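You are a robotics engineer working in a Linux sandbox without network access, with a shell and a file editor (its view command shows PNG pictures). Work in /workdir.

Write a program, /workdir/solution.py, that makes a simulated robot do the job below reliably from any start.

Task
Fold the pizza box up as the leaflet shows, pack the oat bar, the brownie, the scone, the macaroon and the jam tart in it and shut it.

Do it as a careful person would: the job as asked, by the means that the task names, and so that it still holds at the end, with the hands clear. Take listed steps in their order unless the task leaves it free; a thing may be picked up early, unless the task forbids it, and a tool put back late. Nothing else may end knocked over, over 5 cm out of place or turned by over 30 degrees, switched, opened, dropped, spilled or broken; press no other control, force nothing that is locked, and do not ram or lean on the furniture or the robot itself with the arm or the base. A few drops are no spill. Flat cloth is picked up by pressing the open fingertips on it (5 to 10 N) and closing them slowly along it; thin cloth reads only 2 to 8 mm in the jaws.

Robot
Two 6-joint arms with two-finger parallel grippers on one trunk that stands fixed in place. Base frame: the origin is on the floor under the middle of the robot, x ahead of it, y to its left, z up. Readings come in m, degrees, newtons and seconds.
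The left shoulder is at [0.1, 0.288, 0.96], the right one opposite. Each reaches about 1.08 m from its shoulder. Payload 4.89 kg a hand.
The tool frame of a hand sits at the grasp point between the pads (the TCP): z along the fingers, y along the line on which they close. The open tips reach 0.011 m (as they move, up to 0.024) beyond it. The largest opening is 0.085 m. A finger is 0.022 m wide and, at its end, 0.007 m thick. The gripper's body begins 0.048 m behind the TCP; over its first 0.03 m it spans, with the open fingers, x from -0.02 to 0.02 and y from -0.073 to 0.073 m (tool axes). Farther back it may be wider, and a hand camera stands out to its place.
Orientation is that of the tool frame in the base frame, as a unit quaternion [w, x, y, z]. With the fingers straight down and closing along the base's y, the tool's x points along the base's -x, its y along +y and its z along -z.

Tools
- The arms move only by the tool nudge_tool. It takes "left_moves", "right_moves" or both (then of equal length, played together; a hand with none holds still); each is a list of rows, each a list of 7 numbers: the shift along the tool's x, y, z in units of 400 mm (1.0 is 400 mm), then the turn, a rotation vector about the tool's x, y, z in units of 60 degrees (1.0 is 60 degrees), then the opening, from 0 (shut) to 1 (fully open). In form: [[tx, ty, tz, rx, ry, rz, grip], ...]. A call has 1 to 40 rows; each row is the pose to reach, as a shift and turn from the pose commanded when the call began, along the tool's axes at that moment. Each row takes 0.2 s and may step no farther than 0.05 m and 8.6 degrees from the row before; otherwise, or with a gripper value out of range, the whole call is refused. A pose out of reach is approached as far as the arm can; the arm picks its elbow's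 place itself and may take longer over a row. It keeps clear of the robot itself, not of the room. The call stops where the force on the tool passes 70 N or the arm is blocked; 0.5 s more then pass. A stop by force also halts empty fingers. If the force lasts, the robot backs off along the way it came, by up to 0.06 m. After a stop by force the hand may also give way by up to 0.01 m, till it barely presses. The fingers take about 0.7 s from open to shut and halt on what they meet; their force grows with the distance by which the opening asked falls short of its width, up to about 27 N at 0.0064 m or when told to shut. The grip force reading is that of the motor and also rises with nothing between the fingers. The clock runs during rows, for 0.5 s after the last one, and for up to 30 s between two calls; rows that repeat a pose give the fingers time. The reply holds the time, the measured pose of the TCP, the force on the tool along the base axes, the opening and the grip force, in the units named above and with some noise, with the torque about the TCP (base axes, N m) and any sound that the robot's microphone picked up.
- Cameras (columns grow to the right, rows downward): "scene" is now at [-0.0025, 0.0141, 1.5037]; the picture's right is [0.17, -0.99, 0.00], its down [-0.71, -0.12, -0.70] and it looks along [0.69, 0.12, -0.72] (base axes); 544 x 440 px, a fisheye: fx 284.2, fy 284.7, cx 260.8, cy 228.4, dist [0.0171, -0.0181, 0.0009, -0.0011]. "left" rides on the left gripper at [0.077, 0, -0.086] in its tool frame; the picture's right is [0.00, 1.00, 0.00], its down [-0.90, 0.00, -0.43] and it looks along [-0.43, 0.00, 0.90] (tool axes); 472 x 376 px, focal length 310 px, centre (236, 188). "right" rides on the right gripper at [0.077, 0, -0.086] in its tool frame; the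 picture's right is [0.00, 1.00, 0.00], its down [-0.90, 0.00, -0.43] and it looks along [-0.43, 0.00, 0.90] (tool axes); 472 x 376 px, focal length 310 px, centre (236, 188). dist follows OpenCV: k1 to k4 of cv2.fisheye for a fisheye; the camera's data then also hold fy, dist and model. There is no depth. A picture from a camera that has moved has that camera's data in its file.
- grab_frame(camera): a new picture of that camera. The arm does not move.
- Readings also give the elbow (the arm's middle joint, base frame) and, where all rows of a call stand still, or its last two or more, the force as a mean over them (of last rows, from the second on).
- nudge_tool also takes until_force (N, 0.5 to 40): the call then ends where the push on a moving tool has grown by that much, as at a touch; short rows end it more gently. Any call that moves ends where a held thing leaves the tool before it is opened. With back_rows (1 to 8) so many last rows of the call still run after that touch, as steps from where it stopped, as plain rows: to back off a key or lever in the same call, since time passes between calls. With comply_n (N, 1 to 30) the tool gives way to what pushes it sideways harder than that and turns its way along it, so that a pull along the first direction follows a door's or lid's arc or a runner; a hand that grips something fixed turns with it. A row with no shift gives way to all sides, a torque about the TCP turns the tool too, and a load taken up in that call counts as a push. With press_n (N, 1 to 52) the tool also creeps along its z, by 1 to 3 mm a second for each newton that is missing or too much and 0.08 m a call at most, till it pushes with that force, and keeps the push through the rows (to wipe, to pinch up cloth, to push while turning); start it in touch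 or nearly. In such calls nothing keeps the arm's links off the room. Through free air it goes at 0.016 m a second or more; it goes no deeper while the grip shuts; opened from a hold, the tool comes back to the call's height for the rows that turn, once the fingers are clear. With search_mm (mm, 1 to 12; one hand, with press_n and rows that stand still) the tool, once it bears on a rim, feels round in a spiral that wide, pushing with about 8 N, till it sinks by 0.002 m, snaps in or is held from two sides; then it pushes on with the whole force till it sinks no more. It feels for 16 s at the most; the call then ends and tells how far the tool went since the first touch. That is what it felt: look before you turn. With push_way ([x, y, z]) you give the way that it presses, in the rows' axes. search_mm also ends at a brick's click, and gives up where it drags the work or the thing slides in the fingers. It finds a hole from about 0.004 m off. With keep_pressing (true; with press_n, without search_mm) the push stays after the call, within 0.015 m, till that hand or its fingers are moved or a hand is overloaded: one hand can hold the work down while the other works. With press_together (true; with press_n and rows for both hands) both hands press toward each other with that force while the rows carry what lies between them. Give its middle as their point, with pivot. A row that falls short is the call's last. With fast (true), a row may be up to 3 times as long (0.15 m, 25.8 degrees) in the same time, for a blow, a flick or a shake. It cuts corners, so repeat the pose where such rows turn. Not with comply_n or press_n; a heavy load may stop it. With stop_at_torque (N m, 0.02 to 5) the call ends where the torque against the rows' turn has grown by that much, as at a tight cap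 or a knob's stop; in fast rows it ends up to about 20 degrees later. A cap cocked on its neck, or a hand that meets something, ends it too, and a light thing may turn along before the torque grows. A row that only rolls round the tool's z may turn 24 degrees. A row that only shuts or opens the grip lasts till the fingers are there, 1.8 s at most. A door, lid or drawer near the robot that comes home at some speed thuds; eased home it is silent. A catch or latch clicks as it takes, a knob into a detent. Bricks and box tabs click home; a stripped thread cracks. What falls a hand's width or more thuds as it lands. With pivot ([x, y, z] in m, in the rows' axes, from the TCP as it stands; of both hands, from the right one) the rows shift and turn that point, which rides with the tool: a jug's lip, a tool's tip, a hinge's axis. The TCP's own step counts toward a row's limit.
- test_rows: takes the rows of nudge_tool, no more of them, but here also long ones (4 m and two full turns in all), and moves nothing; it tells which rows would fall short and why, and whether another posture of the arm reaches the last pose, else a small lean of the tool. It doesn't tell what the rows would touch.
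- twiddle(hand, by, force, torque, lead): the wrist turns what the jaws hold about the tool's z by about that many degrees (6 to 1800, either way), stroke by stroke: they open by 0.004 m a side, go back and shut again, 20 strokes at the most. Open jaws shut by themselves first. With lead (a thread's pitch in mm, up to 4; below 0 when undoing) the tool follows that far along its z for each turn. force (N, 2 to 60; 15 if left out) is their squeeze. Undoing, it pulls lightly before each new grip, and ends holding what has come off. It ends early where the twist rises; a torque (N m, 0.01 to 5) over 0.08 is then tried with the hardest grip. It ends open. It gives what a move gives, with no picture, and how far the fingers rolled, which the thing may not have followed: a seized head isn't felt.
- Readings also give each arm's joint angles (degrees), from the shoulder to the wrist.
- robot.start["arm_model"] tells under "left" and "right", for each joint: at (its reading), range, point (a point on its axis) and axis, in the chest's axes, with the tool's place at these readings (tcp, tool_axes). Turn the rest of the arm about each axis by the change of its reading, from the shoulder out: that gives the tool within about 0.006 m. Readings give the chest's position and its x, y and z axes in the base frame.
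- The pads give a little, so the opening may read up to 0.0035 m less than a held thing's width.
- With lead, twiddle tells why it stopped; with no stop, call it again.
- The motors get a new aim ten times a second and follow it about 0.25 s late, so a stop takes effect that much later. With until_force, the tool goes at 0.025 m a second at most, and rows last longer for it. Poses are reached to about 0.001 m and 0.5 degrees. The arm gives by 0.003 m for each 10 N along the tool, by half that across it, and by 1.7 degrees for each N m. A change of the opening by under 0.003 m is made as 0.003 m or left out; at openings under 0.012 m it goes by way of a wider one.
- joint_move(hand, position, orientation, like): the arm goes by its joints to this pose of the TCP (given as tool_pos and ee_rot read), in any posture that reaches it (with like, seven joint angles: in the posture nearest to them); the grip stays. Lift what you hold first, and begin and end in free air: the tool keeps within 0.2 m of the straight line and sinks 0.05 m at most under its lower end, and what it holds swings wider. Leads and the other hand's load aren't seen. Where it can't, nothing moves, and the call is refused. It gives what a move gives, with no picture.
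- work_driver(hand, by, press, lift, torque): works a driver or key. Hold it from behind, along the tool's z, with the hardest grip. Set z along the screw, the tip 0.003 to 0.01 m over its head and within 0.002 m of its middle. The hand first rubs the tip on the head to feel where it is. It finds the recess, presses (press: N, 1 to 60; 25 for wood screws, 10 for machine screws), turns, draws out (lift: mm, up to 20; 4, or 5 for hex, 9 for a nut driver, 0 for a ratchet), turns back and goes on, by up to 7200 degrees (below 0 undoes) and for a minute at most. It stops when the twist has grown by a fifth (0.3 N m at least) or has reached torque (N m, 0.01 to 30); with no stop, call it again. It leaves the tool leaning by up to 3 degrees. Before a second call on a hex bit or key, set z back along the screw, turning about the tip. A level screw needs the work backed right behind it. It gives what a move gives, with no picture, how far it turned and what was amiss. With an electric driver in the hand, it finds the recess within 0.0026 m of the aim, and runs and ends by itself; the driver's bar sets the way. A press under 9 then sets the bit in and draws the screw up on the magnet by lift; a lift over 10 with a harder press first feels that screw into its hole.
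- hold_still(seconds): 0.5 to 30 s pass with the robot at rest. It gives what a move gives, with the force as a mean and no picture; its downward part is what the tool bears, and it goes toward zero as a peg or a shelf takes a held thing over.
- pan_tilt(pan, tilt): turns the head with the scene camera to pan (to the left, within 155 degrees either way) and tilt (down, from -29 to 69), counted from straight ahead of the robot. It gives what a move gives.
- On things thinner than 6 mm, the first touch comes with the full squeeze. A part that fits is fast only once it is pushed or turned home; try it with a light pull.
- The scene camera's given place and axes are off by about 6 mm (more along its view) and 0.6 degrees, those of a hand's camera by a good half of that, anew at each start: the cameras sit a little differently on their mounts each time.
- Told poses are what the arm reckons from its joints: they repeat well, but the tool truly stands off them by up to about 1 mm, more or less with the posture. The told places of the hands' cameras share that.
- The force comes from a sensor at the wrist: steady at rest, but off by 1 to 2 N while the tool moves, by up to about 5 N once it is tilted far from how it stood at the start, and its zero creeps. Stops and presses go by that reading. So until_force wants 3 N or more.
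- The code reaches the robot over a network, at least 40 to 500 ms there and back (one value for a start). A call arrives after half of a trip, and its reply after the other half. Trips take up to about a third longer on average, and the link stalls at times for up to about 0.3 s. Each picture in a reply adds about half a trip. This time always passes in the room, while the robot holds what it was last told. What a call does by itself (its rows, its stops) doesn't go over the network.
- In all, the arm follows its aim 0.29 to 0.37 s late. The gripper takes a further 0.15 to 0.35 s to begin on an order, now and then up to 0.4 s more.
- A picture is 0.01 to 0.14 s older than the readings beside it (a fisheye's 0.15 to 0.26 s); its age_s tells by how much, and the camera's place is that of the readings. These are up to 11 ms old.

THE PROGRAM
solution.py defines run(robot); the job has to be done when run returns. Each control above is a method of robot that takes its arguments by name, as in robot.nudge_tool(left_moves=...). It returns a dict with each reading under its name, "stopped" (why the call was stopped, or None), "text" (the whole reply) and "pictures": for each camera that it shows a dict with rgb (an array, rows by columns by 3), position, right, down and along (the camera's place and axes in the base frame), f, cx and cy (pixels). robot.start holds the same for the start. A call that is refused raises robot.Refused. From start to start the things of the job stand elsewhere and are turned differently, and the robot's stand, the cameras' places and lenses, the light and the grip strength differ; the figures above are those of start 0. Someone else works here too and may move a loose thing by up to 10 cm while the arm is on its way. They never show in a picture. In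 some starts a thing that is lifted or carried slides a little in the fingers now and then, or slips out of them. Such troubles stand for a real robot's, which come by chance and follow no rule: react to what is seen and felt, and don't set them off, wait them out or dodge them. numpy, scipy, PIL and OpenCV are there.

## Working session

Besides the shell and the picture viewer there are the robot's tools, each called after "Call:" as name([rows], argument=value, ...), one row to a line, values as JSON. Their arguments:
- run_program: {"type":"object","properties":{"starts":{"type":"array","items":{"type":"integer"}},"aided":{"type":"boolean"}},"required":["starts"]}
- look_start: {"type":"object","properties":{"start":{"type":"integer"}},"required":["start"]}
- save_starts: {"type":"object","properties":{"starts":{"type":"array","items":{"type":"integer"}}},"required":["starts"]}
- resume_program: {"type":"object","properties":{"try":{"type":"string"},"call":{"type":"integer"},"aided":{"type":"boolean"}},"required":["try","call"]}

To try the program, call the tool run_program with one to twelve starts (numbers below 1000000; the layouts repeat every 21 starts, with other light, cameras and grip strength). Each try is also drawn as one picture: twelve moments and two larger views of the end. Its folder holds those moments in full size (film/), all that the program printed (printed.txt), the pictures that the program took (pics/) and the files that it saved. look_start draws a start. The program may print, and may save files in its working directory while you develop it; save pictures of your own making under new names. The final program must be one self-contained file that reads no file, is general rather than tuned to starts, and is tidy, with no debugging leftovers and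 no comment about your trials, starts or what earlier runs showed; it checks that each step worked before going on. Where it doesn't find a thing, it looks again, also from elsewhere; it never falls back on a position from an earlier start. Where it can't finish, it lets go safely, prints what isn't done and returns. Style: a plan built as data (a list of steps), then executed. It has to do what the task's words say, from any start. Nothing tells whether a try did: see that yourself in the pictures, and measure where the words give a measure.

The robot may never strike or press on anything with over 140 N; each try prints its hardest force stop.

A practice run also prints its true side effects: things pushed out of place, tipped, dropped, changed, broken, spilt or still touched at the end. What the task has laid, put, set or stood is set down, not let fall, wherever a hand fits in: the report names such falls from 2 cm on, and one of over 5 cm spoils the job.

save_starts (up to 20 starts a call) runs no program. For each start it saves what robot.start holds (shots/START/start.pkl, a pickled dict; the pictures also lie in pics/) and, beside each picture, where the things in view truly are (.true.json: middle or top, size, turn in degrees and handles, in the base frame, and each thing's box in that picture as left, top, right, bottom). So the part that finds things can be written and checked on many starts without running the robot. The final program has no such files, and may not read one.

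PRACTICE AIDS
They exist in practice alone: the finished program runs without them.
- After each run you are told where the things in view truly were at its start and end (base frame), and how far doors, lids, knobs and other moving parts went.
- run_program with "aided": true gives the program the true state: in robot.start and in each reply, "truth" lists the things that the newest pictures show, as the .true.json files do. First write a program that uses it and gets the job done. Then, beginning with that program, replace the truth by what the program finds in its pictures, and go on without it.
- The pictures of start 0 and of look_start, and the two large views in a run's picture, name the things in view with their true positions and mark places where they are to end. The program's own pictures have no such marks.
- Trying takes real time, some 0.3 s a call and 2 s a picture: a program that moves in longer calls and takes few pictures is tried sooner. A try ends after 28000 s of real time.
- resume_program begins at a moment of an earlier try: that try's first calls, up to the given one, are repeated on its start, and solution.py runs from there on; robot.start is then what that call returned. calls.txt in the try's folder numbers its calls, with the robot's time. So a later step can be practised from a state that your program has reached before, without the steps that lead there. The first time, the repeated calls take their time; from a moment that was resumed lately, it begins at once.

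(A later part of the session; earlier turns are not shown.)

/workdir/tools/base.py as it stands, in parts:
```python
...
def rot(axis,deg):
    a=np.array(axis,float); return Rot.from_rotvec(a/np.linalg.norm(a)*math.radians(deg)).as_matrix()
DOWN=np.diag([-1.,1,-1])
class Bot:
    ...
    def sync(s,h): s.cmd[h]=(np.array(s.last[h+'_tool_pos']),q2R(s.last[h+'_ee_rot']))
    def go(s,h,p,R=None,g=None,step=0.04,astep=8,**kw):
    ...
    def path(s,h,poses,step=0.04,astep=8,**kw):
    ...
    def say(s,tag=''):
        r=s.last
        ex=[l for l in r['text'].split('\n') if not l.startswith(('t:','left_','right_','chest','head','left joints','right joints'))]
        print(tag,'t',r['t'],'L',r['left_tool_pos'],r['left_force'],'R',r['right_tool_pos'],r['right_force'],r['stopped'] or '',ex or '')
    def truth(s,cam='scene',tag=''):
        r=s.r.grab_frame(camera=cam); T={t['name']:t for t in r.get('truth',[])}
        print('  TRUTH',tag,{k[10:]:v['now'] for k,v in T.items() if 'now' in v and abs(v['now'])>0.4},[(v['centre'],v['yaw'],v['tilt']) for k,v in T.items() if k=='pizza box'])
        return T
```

View /workdir/runs/006_start10/film.png

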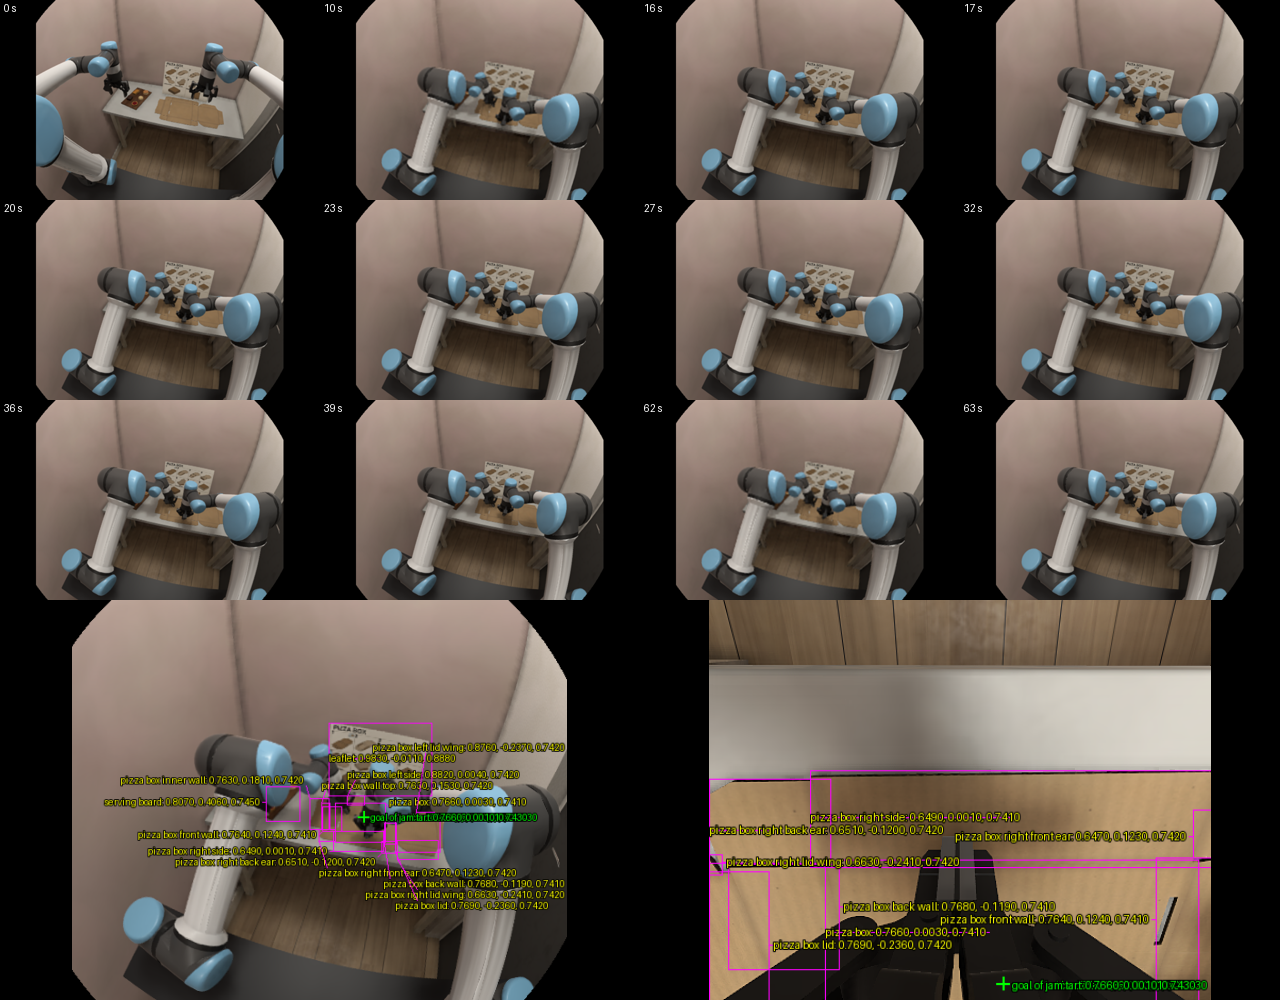

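```bash
cd /workdir; sed -i "s/r\['stopped'\] or '',ex or '')/[e[:70] for e in ex] or '')/" tools/base.py; cat tools/base.py > solution.py; cat >> solution.py <<'E'
def run(robot):
    b=Bot(robot)
    C=np.array([0.763,0.003,0.74])
    RL=rot([1,0,0],-30)@rot([0,0,1],-90)@DOWN
    b.go('right',[0.58,-0.05,0.85],DOWN,g=0); b.say()
    tip=C+[0.025,0.02,0.003+0.0055]
    b.go('left',tip+[0,0,0.1]-RL[:,2]*0.02,RL,g=0.7); b.say()
    b.go('left',tip+[0,0,0.012]-RL[:,2]*0.02); b.say()
    b.go('left',tip+[0,0,-0.008]-RL[:,2]*0.02,until_force=4); b.say('touch')
    b.path('left',[(b.cmd['left'][0],)]*3,press_n=20,keep_pressing=True,push_way=list(RL.T@[0,0,-1])); b.say('press'); b.sync('left')
    e=C+[-0.1405-0.011,-0.02,0.024]
    b.go('right',e+[-0.006,0,0.008]); b.say()
    b.go('right',e+[-0.006,0,-0.005],until_force=4); b.say('table')
    z=b.last['right_tool_pos'][2]
    e[2]=z+0.0015
    b.go('right',e+[-0.006,0,0]); b.say()
    b.go('right',e+[0.004,0,0],until_force=4); b.say('edge')
    b.truth()
    p=b.cmd['right'][0].copy(); L=0.049
    b.path('right',[(p,)]*3+[(p+[0,0,0.001*k],) for k in range(1,9)],press_n=5,push_way=list(DOWN.T@[1,0,0])); b.say('lift'); b.sync('right')
    b.truth()
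    for a in (20,30,45,60):
        b.go('right',p+[L*(1-math.cos(math.radians(a)))+0.001+a*0.00003,0,L*math.sin(math.radians(a))*(1 if a<35 else 0.7)],step=0.005); b.say(a)
        b.truth()
    H=C+[-0.0915,-0.02,0.0015]
    def at(a,r=0.035):
        a=math.radians(a); return H+[-r*math.cos(a)-0.0015*math.sin(a)-0.011,0,r*math.sin(a)-0.0015*math.cos(a)+0.024]
    for a in (90,110,130,150):
        b.path('right',[(at(x),) for x in np.arange(a-20,a+1,10)],step=0.01); b.say(a)
        b.truth(tag='held')
        b.path('right',[(at(x),) for x in np.arange(a,a-30,-10)]+[(at(a-30)+[-0.03,0,0],)],step=0.01); b.say('back')
        b.truth(tag='released')
    robot.hold_still(seconds=20); b.truth(tag='later')
    robot.grab_frame(camera='right');robot.grab_frame(camera='left')
E
```

```text
(no output)
```

Call:
run_program(starts=[10], aided=true)

```text
start 10: the program ran to its end; ended at 64 s after 40 calls; force stops 0; side effects: bake box is still touched; picture: runs/007_start10/film.png
truly, at the start (base frame, m): pizza box middle [0.763, 0.003, 0.741], turned -180.0 degrees; oat bar middle [0.866, 0.435, 0.76], turned -18.0 degrees; pizza box inside top [0.763, 0.001, 0.743], turned -180.0 degrees; brownie middle [0.769, 0.458, 0.762], turned -98.0 degrees; scone middle [0.883, 0.345, 0.763], turned -84.0 degrees; macaroon middle [0.797, 0.363, 0.763], turned 166.0 degrees; jam tart middle [0.712, 0.386, 0.76], turned 166.0 degrees; pizza box right back ear middle [0.648, -0.119, 0.741], turned to 0.0 degrees (shut 90.0, open 0.0); pizza box right side middle [0.647, 0.002, 0.741], turned to 0.0 degrees (shut 90.0, open 0.0); pizza box right lid wing middle [0.658, -0.24, 0.741], turned to 0.0 degrees (shut 90.0, open 0.0); pizza box back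 wall middle [0.764, -0.119, 0.741], turned to -0.0 degrees (shut 90.0, open 0.0); pizza box right front ear middle [0.646, 0.124, 0.741], turned to -0.0 degrees (shut 90.0, open 0.0); pizza box lid middle [0.765, -0.236, 0.741], turned to 0.0 degrees (shut 90.0, open 0.0); pizza box front wall middle [0.763, 0.124, 0.741], turned to -0.0 degrees (shut 90.0, open 0.0); serving board middle [0.807, 0.406, 0.745], turned -104.0 degrees
truly, at the end (base frame, m): pizza box middle [0.765, 0.003, 0.741], turned -179.0 degrees; pizza box inside top [0.765, 0.001, 0.743], turned -179.0 degrees; pizza box right side middle [0.648, 0.002, 0.742], turned to 0.5 degrees (shut 90.0, open 0.0); pizza box front wall middle [0.764, 0.124, 0.741], turned to 0.0 degrees (shut 90.0, open 0.0); pizza box left side middle [0.882, 0.004, 0.741], turned to 0.0 degrees (shut 90.0, open 0.0); pizza box right back ear middle [0.65, -0.12, 0.742], turned to 0.0 degrees (shut 90.0, open 0.0); pizza box wall top middle [0.764, 0.153, 0.742], turned to -0.0 degrees (shut 90.0, open 0.0); pizza box inner wall middle [0.763, 0.181, 0.742], turned to -0.0 degrees (shut 90.0, open 0.0); pizza box right front ear middle [0.647, 0.124, 0.742], turned to 0.0 degrees (shut 90.0, open 0.0); pizza box back wall middle [0.766, -0.119, 0.741], turned to 0.0 degrees (shut 90.0, open 0.0); pizza box left back ear middle [0.883, -0.117, 0.742], turned to 0.0 degrees (shut 90.0, open 0.0); leaflet middle [0.983, -0.011, 0.888], turned -92.0 degrees; pizza box right lid wing middle [0.661, -0.24, 0.742], turned to -0.0 degrees (shut 90.0, open 0.0); pizza box lid middle [0.767, -0.236, 0.742], turned to -0.0 degrees (shut 90.0, open 0.0); pizza box left lid wing middle [0.874, -0.238, 0.741], turned to 0.0 degrees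 (shut 90.0, open 0.0); pizza box lid flap middle [0.768, -0.348, 0.742], turned to 0.0 degrees (shut 90.0, open 0.0)
truly, parts that move: pizza box right back ear turns from 90 (shut) to 0 (open) degrees: 0 at the start, 0 to 0 on the way, 0 at the end; pizza box right side turns from 90 (shut) to 0 (open) degrees: 0 at the start, 0 to 0.5 on the way, 0.5 at the end; pizza box right lid wing turns from 90 (shut) to 0 (open) degrees: 0 at the start, 0 to 0 on the way, -0 at the end; pizza box back wall turns from 90 (shut) to 0 (open) degrees: -0 at the start, -0 to -0 on the way, 0 at the end; pizza box right front ear turns from 90 (shut) to 0 (open) degrees: -0 at the start, -0 to -0 on the way, 0 at the end; pizza box lid turns from 90 (shut) to 0 (open) degrees: 0 at the start, 0 to 0 on the way, -0 at the end; pizza box front wall turns from 90 (shut) to 0 (open) degrees: -0 at the start, -0 to -0 on the way, 0 at the end; pizza box wall top turns from 90 (shut) to 0 (open) degrees: -0 at the start, -0 to -0 on the way, -0 at the end
635] [-0.6, 1.7, 18.3] R [0.6108, -0.0176, 0.7642] [0.2, 0.0, 0.1] ['stopped in row 1 (right hand): the force on the tool changed by as muc']
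  TRUTH  {} [([0.765, 0.003, 0.741], -179.0, 0)]
lift t 18.0 L [0.7897, 0.0336, 0.7636] [-1.8, 2.1, 19.5] R [0.6146, -0.0168, 0.7723] [-0.8, 0.2, -0.4] 
  TRUTH  {'right side': 0.5} [([0.765, 0.003, 0.741], -179.0, 0)]
20 t 19.4 L [0.7897, 0.0336, 0.7636] [-1.7, 1.8, 19.6] R [0.6149, -0.0183, 0.7813] [-0.7, 0.3, -0.5] 
  TRUTH  {'right side': 0.5} [([0.765, 0.003, 0.741], -179.0, 0)]
30 t 20.8 L [0.7897, 0.0336, 0.7636] [-1.8, 2.0, 20.0] R [0.6187, -0.0183, 0.7891] [-0.4, 0.4, -0.5] 
  TRUTH  {'right side': 0.5} [([0.765, 0.003, 0.741], -179.0, 0)]
45 t 22.2 L [0.7897, 0.0336, 0.7636] [-1.9, 1.8, 19.9] R [0.6264, -0.0178, 0.7883] [-0.4, 0.2, -0.9] 
  TRUTH  {'right side': 0.5} [([0.765, 0.003, 0.741], -179.0, 0)]
60 t 23.8 L [0.7897, 0.0336, 0.7636] [-1.9, 1.9, 20.1] R [0.6374, -0.0175, 0.794] [0.0, -0.1, -0.1] 
  TRUTH  {'right side': 0.5} [([0.765, 0.003, 0.741], -179.0, 0)]
90 t 25.4 L [0.7897, 0.0336, 0.7636] [-1.7, 1.8, 19.3] R [0.6585, -0.0167, 0.8002] [-0.3, 0.0, -0.3] 
  TRUTH held {'right side': 0.5} [([0.765, 0.003, 0.741], -179.0, 0)]
back t 27.8 L [0.7897, 0.0336, 0.7636] [-1.7, 1.5, 19.7] R [0.611, -0.0175, 0.7952] [0.7, 0.1, 0.3] 
  TRUTH released {'right side': 0.5} [([0.765, 0.003, 0.741], -179.0, 0)]
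110 t 30.3 L [0.7897, 0.0336, 0.7636] [-1.9, 1.9, 20.0] R [0.6703, -0.0171, 0.7991] [-0.3, -0.1, -0.1] 
  TRUTH held {'right side': 0.5} [([0.765, 0.003, 0.741], -179.0, 0)]
back t 32.7 L [0.7897, 0.0336, 0.7636] [-1.4, 1.6, 19.3] R [0.6224, -0.0177, 0.7997] [-0.3, -0.2, 0.1] 
  TRUTH released {'right side': 0.5} [([0.765, 0.003, 0.741], -179.0, 0)]
130 t 35.1 L [0.7897, 0.0336, 0.7636] [-2.2, 1.9, 20.1] R [0.6811, -0.0171, 0.7938] [-1.0, 0.6, 0.3] 
  TRUTH held {'right side': 0.5} [([0.765, 0.003, 0.741], -179.0, 0)]
back t 37.5 L [0.7897, 0.0336, 0.7636] [-1.2, 1.4, 19.3] R [0.6352, -0.0173, 0.801] [0.5, -0.2, -0.4] 
  TRUTH released {'right side': 0.5} [([0.765, 0.003, 0.741], -179.0, 0)]
150 t 39.9 L [0.7897, 0.0336, 0.7636] [-1.8, 1.8, 19.7] R [0.6892, -0.0174, 0.7845] [-0.2, 0.0, 0.6] 
  TRUTH held {'right side': 0.5} [([0.765, 0.003, 0.741], -179.0, 0)]
back t 42.3 L [0.7897, 0.0336, 0.7636] [-1.3, 2.1, 19.4] R [0.6469, -0.0173, 0.797] [-0.2, -0.3, 0.0] 
  TRUTH released {'right side': 0.5} [([0.765, 0.003, 0.741], -179.0, 0)]
  TRUTH later {'right side': 0.5} [([0.765, 0.003, 0.741], -179.0, 0)]
```

```bash
cd /workdir; cat $(ls -d runs/* | tail -1)/printed.txt | head -18
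```

```text
 t 1.9 L [0.4858, 0.3668, 1.0523] [0.0, 0.0, 0.0] R [0.5801, -0.0497, 0.8498] [0.0, 0.2, 0.6] 
 t 5.3 L [0.7884, 0.0332, 0.866] [-0.2, 0.7, 0.1] R [0.58, -0.05, 0.85] [-0.2, -0.2, -0.4] 
 t 6.6 L [0.7886, 0.0336, 0.7777] [0.1, 1.0, -0.3] R [0.5797, -0.0498, 0.8502] [-0.6, 0.3, -0.2] 
touch t 8.3 L [0.7886, 0.0337, 0.7648] [-0.2, 0.7, 1.5] R [0.5798, -0.0498, 0.8501] [0.0, 0.1, -0.5] ['stopped in row 1 (left hand): the force on the tool changed by as much']
press t 9.6 L [0.7892, 0.0332, 0.7637] [-1.9, 1.6, 17.5] R [0.5793, -0.0499, 0.8502] [-0.4, 0.0, -0.2] 
 t 11.0 L [0.7893, 0.0331, 0.7635] [-2.8, 0.9, 20.6] R [0.6049, -0.0165, 0.7716] [-0.2, -0.3, -0.1] 
table t 12.4 L [0.7894, 0.0331, 0.7635] [-2.2, 1.7, 19.7] R [0.6044, -0.0168, 0.7631] [-0.1, 0.5, -0.1] ['stopped in row 1 (right hand): the force on the tool changed by as muc']
 t 13.4 L [0.7894, 0.0331, 0.7635] [-2.2, 1.5, 19.6] R [0.6065, -0.0174, 0.7648] [-0.3, 0.2, -0.3] 
edge t 14.7 L [0.7898, 0.0335, 0.7635] [-0.6, 1.7, 18.3] R [0.6108, -0.0176, 0.7642] [0.2, 0.0, 0.1] ['stopped in row 1 (right hand): the force on the tool changed by as muc']
  TRUTH  {} [([0.765, 0.003, 0.741], -179.0, 0)]
lift t 18.0 L [0.7897, 0.0336, 0.7636] [-1.8, 2.1, 19.5] R [0.6146, -0.0168, 0.7723] [-0.8, 0.2, -0.4] 
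  TRUTH  {'right side': 0.5} [([0.765, 0.003, 0.741], -179.0, 0)]
20 t 19.4 L [0.7897, 0.0336, 0.7636] [-1.7, 1.8, 19.6] R [0.6149, -0.0183, 0.7813] [-0.7, 0.3, -0.5] 
  TRUTH  {'right side': 0.5} [([0.765, 0.003, 0.741], -179.0, 0)]
30 t 20.8 L [0.7897, 0.0336, 0.7636] [-1.8, 2.0, 20.0] R [0.6187, -0.0183, 0.7891] [-0.4, 0.4, -0.5] 
  TRUTH  {'right side': 0.5} [([0.765, 0.003, 0.741], -179.0, 0)]
45 t 22.2 L [0.7897, 0.0336, 0.7636] [-1.9, 1.8, 19.9] R [0.6264, -0.0178, 0.7883] [-0.4, 0.2, -0.9] 
  TRUTH  {'right side': 0.5} [([0.765, 0.003, 0.741], -179.0, 0)]
```

```bash
cd /workdir; cat tools/base.py > solution.py; cat >> solution.py <<'E'
def run(robot):
    b=Bot(robot); b.grip={'left':0.7,'right':0}
    b.truth()
    p=np.array([0.6065,-0.0172,0.7638])
    b.go('right',p,DOWN);b.say()
    for k in range(8):
        p[0]+=0.001
        b.path('right',[(p,)]*3); b.say(k)
        if b.last['right_force'][0]<-6: break
    b.truth()
    for k in range(1,12):
        p[2]+=0.001; p[0]+=0.00003*k
        b.path('right',[(p,)]*3); b.say(k)
        if k%2==0: b.truth('right')
E
```

```text
(no output)
```

Call:
resume_program(try="007_start10", call=8, aided=true)

```text
start 10: the program ran to its end; ended at 42 s after 27 calls; force stops 0; side effects: bake box is still touched; picture: runs/008_start10/film.png
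truly, at the start (base frame, m): pizza box middle [0.763, 0.003, 0.741], turned -180.0 degrees; oat bar middle [0.866, 0.435, 0.76], turned -18.0 degrees; pizza box inside top [0.763, 0.001, 0.743], turned -180.0 degrees; brownie middle [0.769, 0.458, 0.762], turned -98.0 degrees; scone middle [0.883, 0.345, 0.763], turned -84.0 degrees; macaroon middle [0.797, 0.363, 0.763], turned 166.0 degrees; jam tart middle [0.712, 0.386, 0.76], turned 166.0 degrees; pizza box right back ear middle [0.648, -0.119, 0.741], turned to 0.0 degrees (shut 90.0, open 0.0); pizza box right side middle [0.647, 0.002, 0.741], turned to 0.0 degrees (shut 90.0, open 0.0); pizza box right lid wing middle [0.658, -0.24, 0.741], turned to 0.0 degrees (shut 90.0, open 0.0); pizza box back wall middle [0.764, -0.119, 0.741], turned to -0.0 degrees (shut 90.0, open 0.0); pizza box right front ear middle [0.646, 0.124, 0.741], turned to -0.0 degrees (shut 90.0, open 0.0); pizza box lid middle [0.765, -0.236, 0.741], turned to 0.0 degrees (shut 90.0, open 0.0); pizza box front wall middle [0.763, 0.124, 0.741], turned to -0.0 degrees (shut 90.0, open 0.0); serving board middle [0.807, 0.406, 0.745], turned -104.0 degrees
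truly, at the end (base frame, m): pizza box middle [0.765, 0.003, 0.741], turned -179.0 degrees; oat bar middle [0.866, 0.435, 0.76], turned -18.0 degrees; pizza box inside top [0.765, 0.001, 0.743], turned -179.0 degrees; brownie middle [0.769, 0.458, 0.762], turned -98.0 degrees; scone middle [0.883, 0.345, 0.763], turned -84.0 degrees; macaroon middle [0.797, 0.363, 0.763], turned 166.0 degrees; jam tart middle [0.712, 0.386, 0.76], turned 166.0 degrees; pizza box right side middle [0.648, 0.002, 0.742], turned to 0.4 degrees (shut 90.0, open 0.0); pizza box front wall middle [0.764, 0.124, 0.741], turned to 0.0 degrees (shut 90.0, open 0.0); pizza box left side middle [0.882, 0.004, 0.741], turned to 0.0 degrees (shut 90.0, open 0.0); pizza box right back ear middle [0.65, -0.12, 0.742], turned to 0.0 degrees (shut 90.0, open 0.0); pizza box wall top middle [0.764, 0.153, 0.742], turned to -0.0 degrees (shut 90.0, open 0.0); pizza box left front ear middle [0.88, 0.126, 0.742], turned to 0.0 degrees (shut 90.0, open 0.0); pizza box right front ear middle [0.647, 0.124, 0.742], turned to 0.0 degrees (shut 90.0, open 0.0); pizza box inner wall middle [0.763, 0.181, 0.742], turned to -0.0 degrees (shut 90.0, open 0.0); pizza box back wall middle [0.766, -0.119, 0.741], turned to 0.0 degrees (shut 90.0, open 0.0)
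truly, parts that move: pizza box right back ear turns from 90 (shut) to 0 (open) degrees: 0 at the start, 0 to 0 on the way, 0 at the end; pizza box right side turns from 90 (shut) to 0 (open) degrees: 0 at the start, 0 to 6.4 on the way, 0.4 at the end; pizza box right lid wing turns from 90 (shut) to 0 (open) degrees: 0 at the start, 0 to 0 on the way, 0 at the end; pizza box back wall turns from 90 (shut) to 0 (open) degrees: -0 at the start, -0 to -0 on the way, 0 at the end; pizza box right front ear turns from 90 (shut) to 0 (open) degrees: -0 at the start, -0 to -0 on the way, 0 at the end; pizza box lid turns from 90 (shut) to 0 (open) degrees: 0 at the start, 0 to 0 on the way, 0 at the end; pizza box front wall turns from 90 (shut) to 0 (open) degrees: -0 at the start, -0 to -0 on the way, 0 at the end; pizza box wall top turns from 90 (shut) to 0 (open) degrees: -0 at the start, -0 to -0 on the way, -0 at the end
  TRUTH  {} [([0.763, 0.003, 0.741], -180.0, 0)]
 t 14.6 L [0.7895, 0.0334, 0.7634] [-2.3, 1.4, 19.5] R [0.6056, -0.0172, 0.7636] [0.0, 0.0, 0.2] 
0 t 16.0 L [0.7895, 0.0334, 0.7634] [-1.9, 1.6, 19.7] R [0.6071, -0.0173, 0.7632] [-0.4, 0.2, 0.0] 
1 t 17.4 L [0.7895, 0.0334, 0.7634] [-2.3, 1.6, 19.4] R [0.6076, -0.0173, 0.7634] [-0.3, 0.0, -0.3] 
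2 t 18.7 L [0.7895, 0.0334, 0.7634] [-2.0, 1.5, 19.3] R [0.6093, -0.0179, 0.7632] [-0.9, 0.0, 0.0] 
3 t 20.1 L [0.7895, 0.0334, 0.7634] [-2.3, 1.5, 19.6] R [0.6096, -0.0175, 0.7635] [-1.0, 0.1, -0.2] 
4 t 21.4 L [0.7895, 0.0334, 0.7634] [-2.3, 1.7, 19.6] R [0.6108, -0.0171, 0.7631] [-1.0, -0.3, 0.0] 
5 t 22.8 L [0.7895, 0.0334, 0.7634] [-1.9, 1.5, 19.6] R [0.6109, -0.0175, 0.7632] [-3.0, 1.1, 0.0] 
6 t 24.2 L [0.7895, 0.0334, 0.7634] [-1.9, 1.7, 19.8] R [0.611, -0.0174, 0.7632] [-5.2, -1.2, 0.5] 
7 t 25.5 L [0.7897, 0.0334, 0.7635] [-1.0, 1.5, 19.2] R [0.6116, -0.0177, 0.7635] [-7.9, -0.4, 0.4] 
  TRUTH  {} [([0.764, 0.003, 0.741], -180.0, 0)]
1 t 27.1 L [0.7898, 0.0335, 0.7635] [-0.6, 1.6, 19.4] R [0.6118, -0.0176, 0.7639] [-7.5, -2.1, -0.2] 
2 t 28.5 L [0.79, 0.0335, 0.7635] [-0.6, 1.4, 19.4] R [0.6121, -0.0177, 0.7641] [-8.1, 0.0, -0.3] 
  TRUTH  {'right side': 0.9} [([0.764, 0.003, 0.741], -179.0, 0)]
3 t 30.1 L [0.7899, 0.0335, 0.7634] [-0.7, 1.5, 19.2] R [0.612, -0.0178, 0.7654] [-4.8, -1.0, -1.4] 
4 t 31.5 L [0.79, 0.0335, 0.7634] [-0.4, 1.4, 19.1] R [0.6123, -0.0176, 0.7657] [-7.6, -2.1, -1.2] 
  TRUTH  {'right side': 2.7} [([0.765, 0.003, 0.741], -180.0, 0)]
5 t 33.1 L [0.79, 0.0335, 0.7634] [-0.4, 1.3, 19.4] R [0.6125, -0.0175, 0.7669] [-4.9, -1.4, -1.8] 
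6 t 34.5 L [0.79, 0.0335, 0.7634] [-0.4, 1.6, 19.2] R [0.6126, -0.0173, 0.7681] [-5.0, -0.9, -1.8] 
  TRUTH  {'right side': 5.1} [([0.765, 0.003, 0.741], -180.0, 0)]
7 t 36.1 L [0.7899, 0.0334, 0.7633] [-0.1, 1.2, 19.2] R [0.6131, -0.0176, 0.7689] [-7.5, -0.1, -2.2] 
8 t 37.5 L [0.7899, 0.0334, 0.7633] [-0.1, 1.2, 19.3] R [0.6129, -0.0172, 0.7702] [-4.9, -0.5, -1.6] 
  TRUTH  {'right side': 6.4} [([0.765, 0.003, 0.741], -179.0, 0)]
9 t 39.1 L [0.7899, 0.0334, 0.7633] [0.0, 1.1, 19.4] R [0.6153, -0.0176, 0.7726] [0.0, 0.0, -0.5] 
10 t 40.4 L [0.7899, 0.0334, 0.7633] [0.0, 1.2, 19.4] R [0.6156, -0.0171, 0.7733] [0.0, -0.4, 0.0] 
  TRUTH  {} [([0.765, 0.003, 0.741], -179.0, 0)]
11 t 42.0 L [0.7899, 0.0334, 0.7633] [-0.2, 1.2, 19.5] R [0.6163, -0.0172, 0.7748] [0.0, 0.0, 0.0]
```

```bash
cd /workdir; cat tools/base.py > solution.py; cat >> solution.py <<'E'
def run(robot):
    b=Bot(robot); b.grip={'left':0.7,'right':0}
    C=np.array([0.763,0.003,0.74])
    RL=b.cmd['left'][1]
    b.path('left',[(b.cmd['left'][0],)]*3,press_n=35,keep_pressing=True,push_way=list(RL.T@[0,0,-1])); b.say('press'); b.sync('left')
    p=np.array([0.6065,-0.0172,0.7638])
    b.go('right',p,DOWN);b.say()
    p[0]=0.6108+0.0045; L=0.049
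    b.path('right',[(p,)]*3,step=0.003); b.say('push')
    def arc(a): return p+[L*(1-math.cos(math.radians(a))),0,L*math.sin(math.radians(a))]
    b.path('right',[(arc(a),) for a in range(3,22,3)]); b.say(21); b.truth()
    for a in (30,45):
        b.go('right',arc(a)-[0,0,(a-21)*0.0002],step=0.004); b.say(a)
        b.truth()
    H=C+[-0.0915,-0.02,0.0015]
    def at(a,r=0.035):
        a=math.radians(a); return H+[-r*math.cos(a)-0.0015*math.sin(a)-0.011,0,r*math.sin(a)-0.0015*math.cos(a)+0.024]
    for a in (70,90,110,130,150):
        b.path('right',[(at(x),) for x in np.arange(a-20,a+1,10)]+[(at(a),)]*3,step=0.01); b.say(a)
        b.truth(tag='held')
        b.path('right',[(at(x),) for x in np.arange(a,a-30,-10)]+[(at(a-30)+[-0.03,0,0],)],step=0.01); b.say('back')
        b.truth(tag='released')
    robot.hold_still(seconds=20); b.truth(tag='later')
    robot.grab_frame(camera='right');robot.grab_frame(camera='left')
E
```

```text
(no output)
```

Call:
resume_program(try="007_start10", call=8, aided=true)

```text
start 10: the program ran to its end; ended at 73 s after 33 calls; force stops 0; side effects: bake box is still touched; picture: runs/009_start10/film.png
truly, at the start (base frame, m): pizza box middle [0.763, 0.003, 0.741], turned -180.0 degrees; oat bar middle [0.866, 0.435, 0.76], turned -18.0 degrees; pizza box inside top [0.763, 0.001, 0.743], turned -180.0 degrees; brownie middle [0.769, 0.458, 0.762], turned -98.0 degrees; scone middle [0.883, 0.345, 0.763], turned -84.0 degrees; macaroon middle [0.797, 0.363, 0.763], turned 166.0 degrees; jam tart middle [0.712, 0.386, 0.76], turned 166.0 degrees; pizza box right back ear middle [0.648, -0.119, 0.741], turned to 0.0 degrees (shut 90.0, open 0.0); pizza box right side middle [0.647,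 0.002, 0.741], turned to 0.0 degrees (shut 90.0, open 0.0); pizza box right lid wing middle [0.658, -0.24, 0.741], turned to 0.0 degrees (shut 90.0, open 0.0); pizza box back wall middle [0.764, -0.119, 0.741], turned to -0.0 degrees (shut 90.0, open 0.0); pizza box right front ear middle [0.646, 0.124, 0.741], turned to -0.0 degrees (shut 90.0, open 0.0); pizza box lid middle [0.765, -0.236, 0.741], turned to 0.0 degrees (shut 90.0, open 0.0); pizza box front wall middle [0.763, 0.124, 0.741], turned to -0.0 degrees (shut 90.0, open 0.0); serving board middle [0.807, 0.406, 0.745], turned -104.0 degrees
truly, at the end (base frame, m): pizza box middle [0.765, 0.003, 0.741], turned -179.0 degrees; pizza box inside top [0.765, 0.001, 0.743], turned -179.0 degrees; pizza box right side middle [0.648, 0.002, 0.742], turned to 0.1 degrees (shut 90.0, open 0.0); pizza box front wall middle [0.764, 0.125, 0.741], turned to 0.0 degrees (shut 90.0, open 0.0); pizza box left side middle [0.882, 0.004, 0.741], turned to 0.1 degrees (shut 90.0, open 0.0); pizza box right back ear middle [0.65, -0.119, 0.742], turned to 0.0 degrees (shut 90.0, open 0.0); pizza box wall top middle [0.763, 0.153, 0.742], turned to -0.0 degrees (shut 90.0, open 0.0); pizza box right front ear middle [0.647, 0.124, 0.742], turned to 0.0 degrees (shut 90.0, open 0.0); pizza box inner wall middle [0.763, 0.181, 0.742], turned to -0.0 degrees (shut 90.0, open 0.0); pizza box back wall middle [0.766, -0.119, 0.741], turned to 0.0 degrees (shut 90.0, open 0.0); pizza box left back ear middle [0.883, -0.117, 0.742], turned to 0.1 degrees (shut 90.0, open 0.0); leaflet middle [0.983, -0.011, 0.888], turned -92.0 degrees; pizza box right lid wing middle [0.661, -0.24, 0.742], turned to -0.0 degrees (shut 90.0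, open 0.0); pizza box lid middle [0.767, -0.235, 0.742], turned to -0.0 degrees (shut 90.0, open 0.0); pizza box left lid wing middle [0.874, -0.238, 0.741], turned to 0.0 degrees (shut 90.0, open 0.0); pizza box lid flap middle [0.768, -0.347, 0.742], turned to -0.0 degrees (shut 90.0, open 0.0)
truly, parts that move: pizza box right back ear turns from 90 (shut) to 0 (open) degrees: 0 at the start, 0 to 0 on the way, 0 at the end; pizza box right side turns from 90 (shut) to 0 (open) degrees: 0 at the start, 0 to 0.1 on the way, 0.1 at the end; pizza box right lid wing turns from 90 (shut) to 0 (open) degrees: 0 at the start, 0 to 0 on the way, -0 at the end; pizza box back wall turns from 90 (shut) to 0 (open) degrees: -0 at the start, -0 to -0 on the way, 0 at the end; pizza box right front ear turns from 90 (shut) to 0 (open) degrees: -0 at the start, -0 to -0 on the way, 0 at the end; pizza box lid turns from 90 (shut) to 0 (open) degrees: 0 at the start, 0 to 0 on the way, -0 at the end; pizza box front wall turns from 90 (shut) to 0 (open) degrees: -0 at the start, -0 to -0 on the way, 0 at the end; pizza box left side turns from 90 (shut) to 0 (open) degrees: 0 at the start, 0 to 0.1 on the way, 0.1 at the end
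press t 15.4 L [0.7898, 0.033, 0.7625] [-4.7, -0.4, 34.7] R [0.6061, -0.017, 0.765] [-0.4, 0.4, -0.2] 
 t 17.2 L [0.7898, 0.033, 0.7625] [-4.2, -0.4, 34.3] R [0.6068, -0.0179, 0.7632] [-0.4, 0.2, 0.3] 
push t 18.9 L [0.7898, 0.033, 0.7625] [-3.8, -0.4, 34.1] R [0.6114, -0.0174, 0.763] [-12.5, -1.4, 3.3] 
21 t 21.2 L [0.7906, 0.033, 0.7625] [-3.0, -0.2, 34.5] R [0.6186, -0.017, 0.7804] [0.1, 0.4, -0.7] 
  TRUTH  {} [([0.765, 0.003, 0.741], -179.0, 0)]
30 t 22.7 L [0.7906, 0.033, 0.7625] [-3.2, -0.1, 34.0] R [0.6222, -0.0177, 0.7859] [-0.5, -0.1, -0.8] 
  TRUTH  {} [([0.765, 0.003, 0.741], -179.0, 0)]
45 t 24.3 L [0.7905, 0.033, 0.7625] [-3.2, 0.0, 34.6] R [0.6299, -0.0173, 0.7928] [-0.5, 0.0, -0.3] 
  TRUTH  {} [([0.765, 0.003, 0.741], -179.0, 0)]
70 t 26.5 L [0.7905, 0.0328, 0.7622] [-3.5, -0.4, 33.9] R [0.6472, -0.0172, 0.797] [-0.4, 0.2, 0.2] 
  TRUTH held {} [([0.765, 0.003, 0.741], -179.0, 0)]
back t 29.5 L [0.7903, 0.0331, 0.7624] [-3.1, 0.1, 34.0] R [0.6031, -0.0172, 0.7858] [0.5, 0.3, 0.1] 
  TRUTH released {} [([0.765, 0.003, 0.741], -179.0, 0)]
90 t 32.5 L [0.7901, 0.0331, 0.7624] [-3.2, 0.4, 34.5] R [0.6589, -0.0171, 0.8002] [-0.3, 0.3, 0.5] 
  TRUTH held {} [([0.765, 0.003, 0.741], -179.0, 0)]
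back t 35.0 L [0.7901, 0.0331, 0.7624] [-2.3, 0.3, 34.2] R [0.6114, -0.0169, 0.7939] [0.6, -0.1, -0.4] 
  TRUTH released {} [([0.765, 0.003, 0.741], -179.0, 0)]
110 t 38.0 L [0.7901, 0.0331, 0.7624] [-2.7, 0.4, 34.4] R [0.671, -0.0173, 0.7985] [-0.6, 0.3, -0.3] 
  TRUTH held {} [([0.765, 0.003, 0.741], -179.0, 0)]
back t 40.4 L [0.7901, 0.0331, 0.7624] [-2.5, 0.3, 34.0] R [0.6229, -0.0181, 0.799] [0.1, -0.1, -0.1] 
  TRUTH released {} [([0.765, 0.003, 0.741], -179.0, 0)]
130 t 43.4 L [0.7901, 0.0331, 0.7624] [-3.2, 0.4, 34.0] R [0.6822, -0.0172, 0.7925] [-0.7, 0.4, 0.2] 
  TRUTH held {} [([0.765, 0.003, 0.741], -179.0, 0)]
back t 45.8 L [0.7901, 0.0331, 0.7624] [-2.5, 0.1, 34.2] R [0.6356, -0.017, 0.7998] [0.6, -0.4, -0.2] 
  TRUTH released {} [([0.765, 0.003, 0.741], -179.0, 0)]
150 t 48.8 L [0.7901, 0.0331, 0.7624] [-2.7, 0.3, 34.1] R [0.6905, -0.0172, 0.7835] [-0.3, 0.5, 0.3] 
  TRUTH held {} [([0.765, 0.003, 0.741], -179.0, 0)]
back t 51.2 L [0.7901, 0.0331, 0.7624] [-2.6, 0.4, 34.2] R [0.6469, -0.0167, 0.7964] [0.4, 0.1, 0.0] 
  TRUTH released {} [([0.765, 0.003, 0.741], -179.0, 0)]
  TRUTH later {} [([0.765, 0.003, 0.741], -179.0, 0)]
```

```bash
cd /workdir; cat $(ls -d runs/* | tail -1)/printed.txt | head -18
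```

```text
press t 15.4 L [0.7898, 0.033, 0.7625] [-4.7, -0.4, 34.7] R [0.6061, -0.017, 0.765] [-0.4, 0.4, -0.2] 
 t 17.2 L [0.7898, 0.033, 0.7625] [-4.2, -0.4, 34.3] R [0.6068, -0.0179, 0.7632] [-0.4, 0.2, 0.3] 
push t 18.9 L [0.7898, 0.033, 0.7625] [-3.8, -0.4, 34.1] R [0.6114, -0.0174, 0.763] [-12.5, -1.4, 3.3] 
21 t 21.2 L [0.7906, 0.033, 0.7625] [-3.0, -0.2, 34.5] R [0.6186, -0.017, 0.7804] [0.1, 0.4, -0.7] 
  TRUTH  {} [([0.765, 0.003, 0.741], -179.0, 0)]
30 t 22.7 L [0.7906, 0.033, 0.7625] [-3.2, -0.1, 34.0] R [0.6222, -0.0177, 0.7859] [-0.5, -0.1, -0.8] 
  TRUTH  {} [([0.765, 0.003, 0.741], -179.0, 0)]
45 t 24.3 L [0.7905, 0.033, 0.7625] [-3.2, 0.0, 34.6] R [0.6299, -0.0173, 0.7928] [-0.5, 0.0, -0.3] 
  TRUTH  {} [([0.765, 0.003, 0.741], -179.0, 0)]
70 t 26.5 L [0.7905, 0.0328, 0.7622] [-3.5, -0.4, 33.9] R [0.6472, -0.0172, 0.797] [-0.4, 0.2, 0.2] 
  TRUTH held {} [([0.765, 0.003, 0.741], -179.0, 0)]
back t 29.5 L [0.7903, 0.0331, 0.7624] [-3.1, 0.1, 34.0] R [0.6031, -0.0172, 0.7858] [0.5, 0.3, 0.1] 
  TRUTH released {} [([0.765, 0.003, 0.741], -179.0, 0)]
90 t 32.5 L [0.7901, 0.0331, 0.7624] [-3.2, 0.4, 34.5] R [0.6589, -0.0171, 0.8002] [-0.3, 0.3, 0.5] 
  TRUTH held {} [([0.765, 0.003, 0.741], -179.0, 0)]
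back t 35.0 L [0.7901, 0.0331, 0.7624] [-2.3, 0.3, 34.2] R [0.6114, -0.0169, 0.7939] [0.6, -0.1, -0.4] 
  TRUTH released {} [([0.765, 0.003, 0.741], -179.0, 0)]
110 t 38.0 L [0.7901, 0.0331, 0.7624] [-2.7, 0.4, 34.4] R [0.671, -0.0173, 0.7985] [-0.6, 0.3, -0.3] 
```

```bash
cd /workdir; cat tools/base.py > solution.py; cat >> solution.py <<'E'
def run(robot):
    b=Bot(robot); b.grip={'left':0.7,'right':0}
    C=np.array([0.763,0.003,0.74]); L=0.049
    RL=b.cmd['left'][1]
    b.path('left',[(b.cmd['left'][0],)]*3,press_n=35,keep_pressing=True,push_way=list(RL.T@[0,0,-1])); b.say('press'); b.sync('left')
    def trial(name,R,g,tip,depth,da):
        print('==',name,depth,da)
        off=R@np.array(tip)
        e=np.array([0.6225,-0.05,0.74])-off
        b.go('right',b.cmd['right'][0]+[-0.01,0,0.03])
        b.go('right',e+[-0.01,0,0.03],R,g)
        b.go('right',e+[-0.006,0,0.006])
        b.go('right',e+[-0.006,0,-0.006],until_force=3); b.say('table')
        e[2]=b.last['right_tool_pos'][2]+0.0002
        b.go('right',e+[0.006,0,0],until_force=5); b.say('edge'); print('   dx',b.last['right_tool_pos'][0]-e[0],'dz',e[2]+off[2]-0.74)
        e[0]=b.last['right_tool_pos'][0]+depth
        b.path('right',[(e,)]*2); b.say('push')
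        def arc(a): return e+[L*(1-math.cos(math.radians(a))),0,L*math.sin(math.radians(a))]
        b.path('right',[(arc(a),) for a in np.arange(da,12.1,da)]+[(arc(12),)]*2); b.say(12); b.truth()
        b.go('right',arc(12)+[-0.012,0,0])
    Y=rot([0,0,1],90)@DOWN
    for depth in (0.002,0.004):
        trial('back',Y,0,[0,0.007,0.024],depth,1.5) if (Y@[0,1,0])[0]>0 else trial('back',Y,0,[0,-0.007,0.024],depth,1.5)
    s=1 if (Y@[0,1,0])[0]>0 else -1
    trial('back tilt',rot([0,1,0],-4)@Y,0,[0,s*0.007,0.024],0.003,1.5)
    for depth in (0.002,0.004):
        trial('inner',rot([0,1,0],-5)@Y,1,[0,-s*0.0425,0.011],depth,1.5)
E
```

```text
(no output)
```

Call:
resume_program(try="007_start10", call=8, aided=true)

```text
start 10: the program ran to its end; ended at 75 s after 46 calls; force stops 0; side effects: bake box is still touched; picture: runs/010_start10/film.png
truly, at the start (base frame, m): pizza box middle [0.763, 0.003, 0.741], turned -180.0 degrees; oat bar middle [0.866, 0.435, 0.76], turned -18.0 degrees; pizza box inside top [0.763, 0.001, 0.743], turned -180.0 degrees; brownie middle [0.769, 0.458, 0.762], turned -98.0 degrees; scone middle [0.883, 0.345, 0.763], turned -84.0 degrees; macaroon middle [0.797, 0.363, 0.763], turned 166.0 degrees; jam tart middle [0.712, 0.386, 0.76], turned 166.0 degrees; pizza box right back ear middle [0.648, -0.119, 0.741], turned to 0.0 degrees (shut 90.0, open 0.0); pizza box right side middle [0.647, 0.002, 0.741], turned to 0.0 degrees (shut 90.0, open 0.0); pizza box right lid wing middle [0.658, -0.24, 0.741], turned to 0.0 degrees (shut 90.0, open 0.0); pizza box back wall middle [0.764, -0.119, 0.741], turned to -0.0 degrees (shut 90.0, open 0.0); pizza box right front ear middle [0.646, 0.124, 0.741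], turned to -0.0 degrees (shut 90.0, open 0.0); pizza box lid middle [0.765, -0.236, 0.741], turned to 0.0 degrees (shut 90.0, open 0.0); pizza box front wall middle [0.763, 0.124, 0.741], turned to -0.0 degrees (shut 90.0, open 0.0); serving board middle [0.807, 0.406, 0.745], turned -104.0 degrees
truly, at the end (base frame, m): pizza box middle [0.765, 0.003, 0.741], turned -179.0 degrees; pizza box inside top [0.765, 0.001, 0.743], turned -179.0 degrees; pizza box right side middle [0.649, 0.002, 0.741], turned to 0.0 degrees (shut 90.0, open 0.0); pizza box right back ear middle [0.65, -0.12, 0.742], turned to 0.0 degrees (shut 90.0, open 0.0); pizza box front wall middle [0.764, 0.125, 0.741], turned to 0.0 degrees (shut 90.0, open 0.0); pizza box left side middle [0.882, 0.004, 0.741], turned to 0.0 degrees (shut 90.0, open 0.0); pizza box wall top middle [0.764, 0.153, 0.742], turned to -0.0 degrees (shut 90.0, open 0.0); pizza box back wall middle [0.767, -0.119, 0.741], turned to 0.0 degrees (shut 90.0, open 0.0); pizza box inner wall middle [0.763, 0.181, 0.742], turned to -0.0 degrees (shut 90.0, open 0.0); pizza box right front ear middle [0.648, 0.124, 0.742], turned to 0.0 degrees (shut 90.0, open 0.0); pizza box left back ear middle [0.883, -0.117, 0.742], turned to 0.1 degrees (shut 90.0, open 0.0); pizza box right lid wing middle [0.661, -0.24, 0.742], turned to -0.0 degrees (shut 90.0, open 0.0); leaflet middle [0.983, -0.011, 0.888], turned -92.0 degrees; pizza box lid middle [0.768, -0.235, 0.742], turned to -0.0 degrees (shut 90.0, open 0.0); pizza box left lid wing middle [0.875, -0.237, 0.741], turned to 0.0 degrees (shut 90.0, open 0.0); pizza box lid flap middle [0.769, -0.347, 0.742], turned to 0.0 degrees (shut 90.0, open 0.0)
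truly, parts that move: pizza box right back ear turns from 90 (shut) to 0 (open) degrees: 0 at the start, 0 to 0 on the way, 0 at the end; pizza box right side turns from 90 (shut) to 0 (open) degrees: 0 at the start, 0 to 10.1 on the way, 0 at the end; pizza box right lid wing turns from 90 (shut) to 0 (open) degrees: 0 at the start, 0 to 0 on the way, -0 at the end; pizza box back wall turns from 90 (shut) to 0 (open) degrees: -0 at the start, -0 to -0 on the way, 0 at the end; pizza box right front ear turns from 90 (shut) to 0 (open) degrees: -0 at the start, -0 to -0 on the way, 0 at the end; pizza box lid turns from 90 (shut) to 0 (open) degrees: 0 at the start, 0 to 0 on the way, -0 at the end; pizza box front wall turns from 90 (shut) to 0 (open) degrees: -0 at the start, -0 to -0 on the way, 0 at the end; pizza box left side turns from 90 (shut) to 0 (open) degrees: 0 at the start, 0 to 0 on the way, 0 at the end
 -0.0499, 0.7632] [0.3, -0.3, 0.7] ['stopped in row 1 (right hand): the force on the tool changed by as muc']
   dx 0.0008999999999999009 dz -0.0008000000000000229
push t 38.6 L [0.7897, 0.033, 0.7623] [-4.6, -0.3, 34.6] R [0.6175, -0.0502, 0.7632] [-7.6, 1.4, 2.8] 
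12 t 41.4 L [0.79, 0.033, 0.7623] [-4.3, -0.2, 34.6] R [0.619, -0.0501, 0.7715] [-6.9, -0.2, -2.9] 
  TRUTH  {'right side': 9.5} [([0.764, 0.003, 0.741], -179.0, 0)]
== back tilt 0.003 1.5
table t 46.8 L [0.7899, 0.033, 0.7623] [-4.7, -0.2, 35.1] R [0.6085, -0.0505, 0.7634] [1.1, 0.1, 1.5] ['stopped in row 1 (right hand): the force on the tool changed by as muc']
edge t 48.1 L [0.79, 0.033, 0.7623] [-4.0, -0.5, 34.5] R [0.6134, -0.0506, 0.7633] [0.2, -0.1, 0.4] ['stopped in row 1 (right hand): the force on the tool changed by as muc']
   dx -0.00044289627832228007 dz 0.00014675810997299976
push t 49.3 L [0.79, 0.033, 0.7623] [-4.2, -0.5, 34.6] R [0.6156, -0.0498, 0.7633] [-0.4, -0.1, 0.2] 
12 t 52.0 L [0.79, 0.033, 0.7623] [-4.2, -0.5, 34.6] R [0.6168, -0.0496, 0.7739] [-0.3, 0.5, -0.3] 
  TRUTH  {} [([0.764, 0.003, 0.741], -179.0, 0)]
== inner 0.002 1.5
table t 57.7 L [0.7899, 0.033, 0.7622] [-4.6, -0.5, 34.6] R [0.6577, -0.0491, 0.7541] [-0.1, -0.4, 2.7] ['stopped in row 1 (right hand): the force on the tool changed by as muc']
edge t 59.1 L [0.7899, 0.033, 0.7623] [-4.3, -0.7, 34.4] R [0.6652, -0.0503, 0.7541] [-2.5, -0.6, -0.5] ['stopped in row 1 (right hand): the force on the tool changed by as muc']
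   dx 0.0013204385013250164 dz -0.0003622607457847149
push t 60.3 L [0.7899, 0.0331, 0.7623] [-3.8, -0.3, 33.9] R [0.6655, -0.0499, 0.7538] [-6.6, -2.2, 1.1] 
12 t 63.1 L [0.79, 0.0331, 0.7622] [-3.9, -0.3, 34.6] R [0.6686, -0.0502, 0.7642] [-0.5, 0.3, 0.2] 
  TRUTH  {} [([0.765, 0.003, 0.741], -179.0, 0)]
== inner 0.004 1.5
table t 68.7 L [0.79, 0.0331, 0.7622] [-4.2, -0.5, 34.2] R [0.6581, -0.0495, 0.7541] [0.5, -0.1, 1.5] ['stopped in row 1 (right hand): the force on the tool changed by as muc']
edge t 70.1 L [0.79, 0.0331, 0.7622] [-3.9, -0.4, 34.4] R [0.6654, -0.0507, 0.7541] [-2.6, -0.2, 0.1] ['stopped in row 1 (right hand): the force on the tool changed by as muc']
   dx 0.0015204385013249944 dz -0.0003622607457847149
push t 71.3 L [0.79, 0.0331, 0.7622] [-3.4, 0.1, 34.1] R [0.6659, -0.0504, 0.7537] [-11.7, -4.0, 2.3] 
12 t 74.0 L [0.7903, 0.0334, 0.7623] [-2.9, 0.1, 34.2] R [0.6676, -0.0496, 0.7632] [-8.5, -3.1, -2.4] 
  TRUTH  {'right side': 10.1} [([0.765, 0.003, 0.741], -179.0, 0)]
```

```bash
cd /workdir; cat $(ls -d runs/* | tail -1)/printed.txt | head -18
```

```text
press t 15.4 L [0.7898, 0.033, 0.7625] [-4.7, -0.4, 34.7] R [0.6061, -0.017, 0.765] [-0.4, 0.4, -0.2] 
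== back 0.002 1.5
table t 22.9 L [0.7894, 0.0329, 0.7621] [-4.7, -0.2, 34.9] R [0.61, -0.0499, 0.7634] [-0.6, 0.0, 1.3] ['stopped in row 1 (right hand): the force on the tool changed by as muc']
edge t 24.1 L [0.7897, 0.033, 0.7623] [-5.0, 0.0, 34.5] R [0.6118, -0.0499, 0.7632] [-0.3, 0.2, 1.2] ['stopped in row 1 (right hand): the force on the tool changed by as muc']
   dx -0.0037000000000000366 dz -0.00040000000000006697
push t 25.2 L [0.7896, 0.0329, 0.7622] [-5.0, -0.4, 33.9] R [0.6132, -0.0504, 0.7636] [-0.1, 0.3, -0.2] 
12 t 28.0 L [0.7896, 0.0328, 0.7621] [-4.9, -0.4, 34.0] R [0.6147, -0.0502, 0.7739] [-0.3, 0.5, -0.2] 
  TRUTH  {} [([0.764, 0.003, 0.741], -180.0, 0)]
== back 0.004 1.5
table t 36.0 L [0.7896, 0.033, 0.7623] [-5.6, -0.3, 35.1] R [0.6092, -0.0499, 0.763] [-0.6, -0.3, 2.1] ['stopped in row 1 (right hand): the force on the tool changed by as muc']
edge t 37.4 L [0.7897, 0.033, 0.7623] [-5.0, -0.4, 34.6] R [0.6164, -0.0499, 0.7632] [0.3, -0.3, 0.7] ['stopped in row 1 (right hand): the force on the tool changed by as muc']
   dx 0.0008999999999999009 dz -0.0008000000000000229
push t 38.6 L [0.7897, 0.033, 0.7623] [-4.6, -0.3, 34.6] R [0.6175, -0.0502, 0.7632] [-7.6, 1.4, 2.8] 
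12 t 41.4 L [0.79, 0.033, 0.7623] [-4.3, -0.2, 34.6] R [0.619, -0.0501, 0.7715] [-6.9, -0.2, -2.9] 
  TRUTH  {'right side': 9.5} [([0.764, 0.003, 0.741], -179.0, 0)]
== back tilt 0.003 1.5
table t 46.8 L [0.7899, 0.033, 0.7623] [-4.7, -0.2, 35.1] R [0.6085, -0.0505, 0.7634] [1.1, 0.1, 1.5] ['stopped in row 1 (right hand): the force on the tool changed by as muc']
edge t 48.1 L [0.79, 0.033, 0.7623] [-4.0, -0.5, 34.5] R [0.6134, -0.0506, 0.7633] [0.2, -0.1, 0.4] ['stopped in row 1 (right hand): the force on the tool changed by as muc']
```

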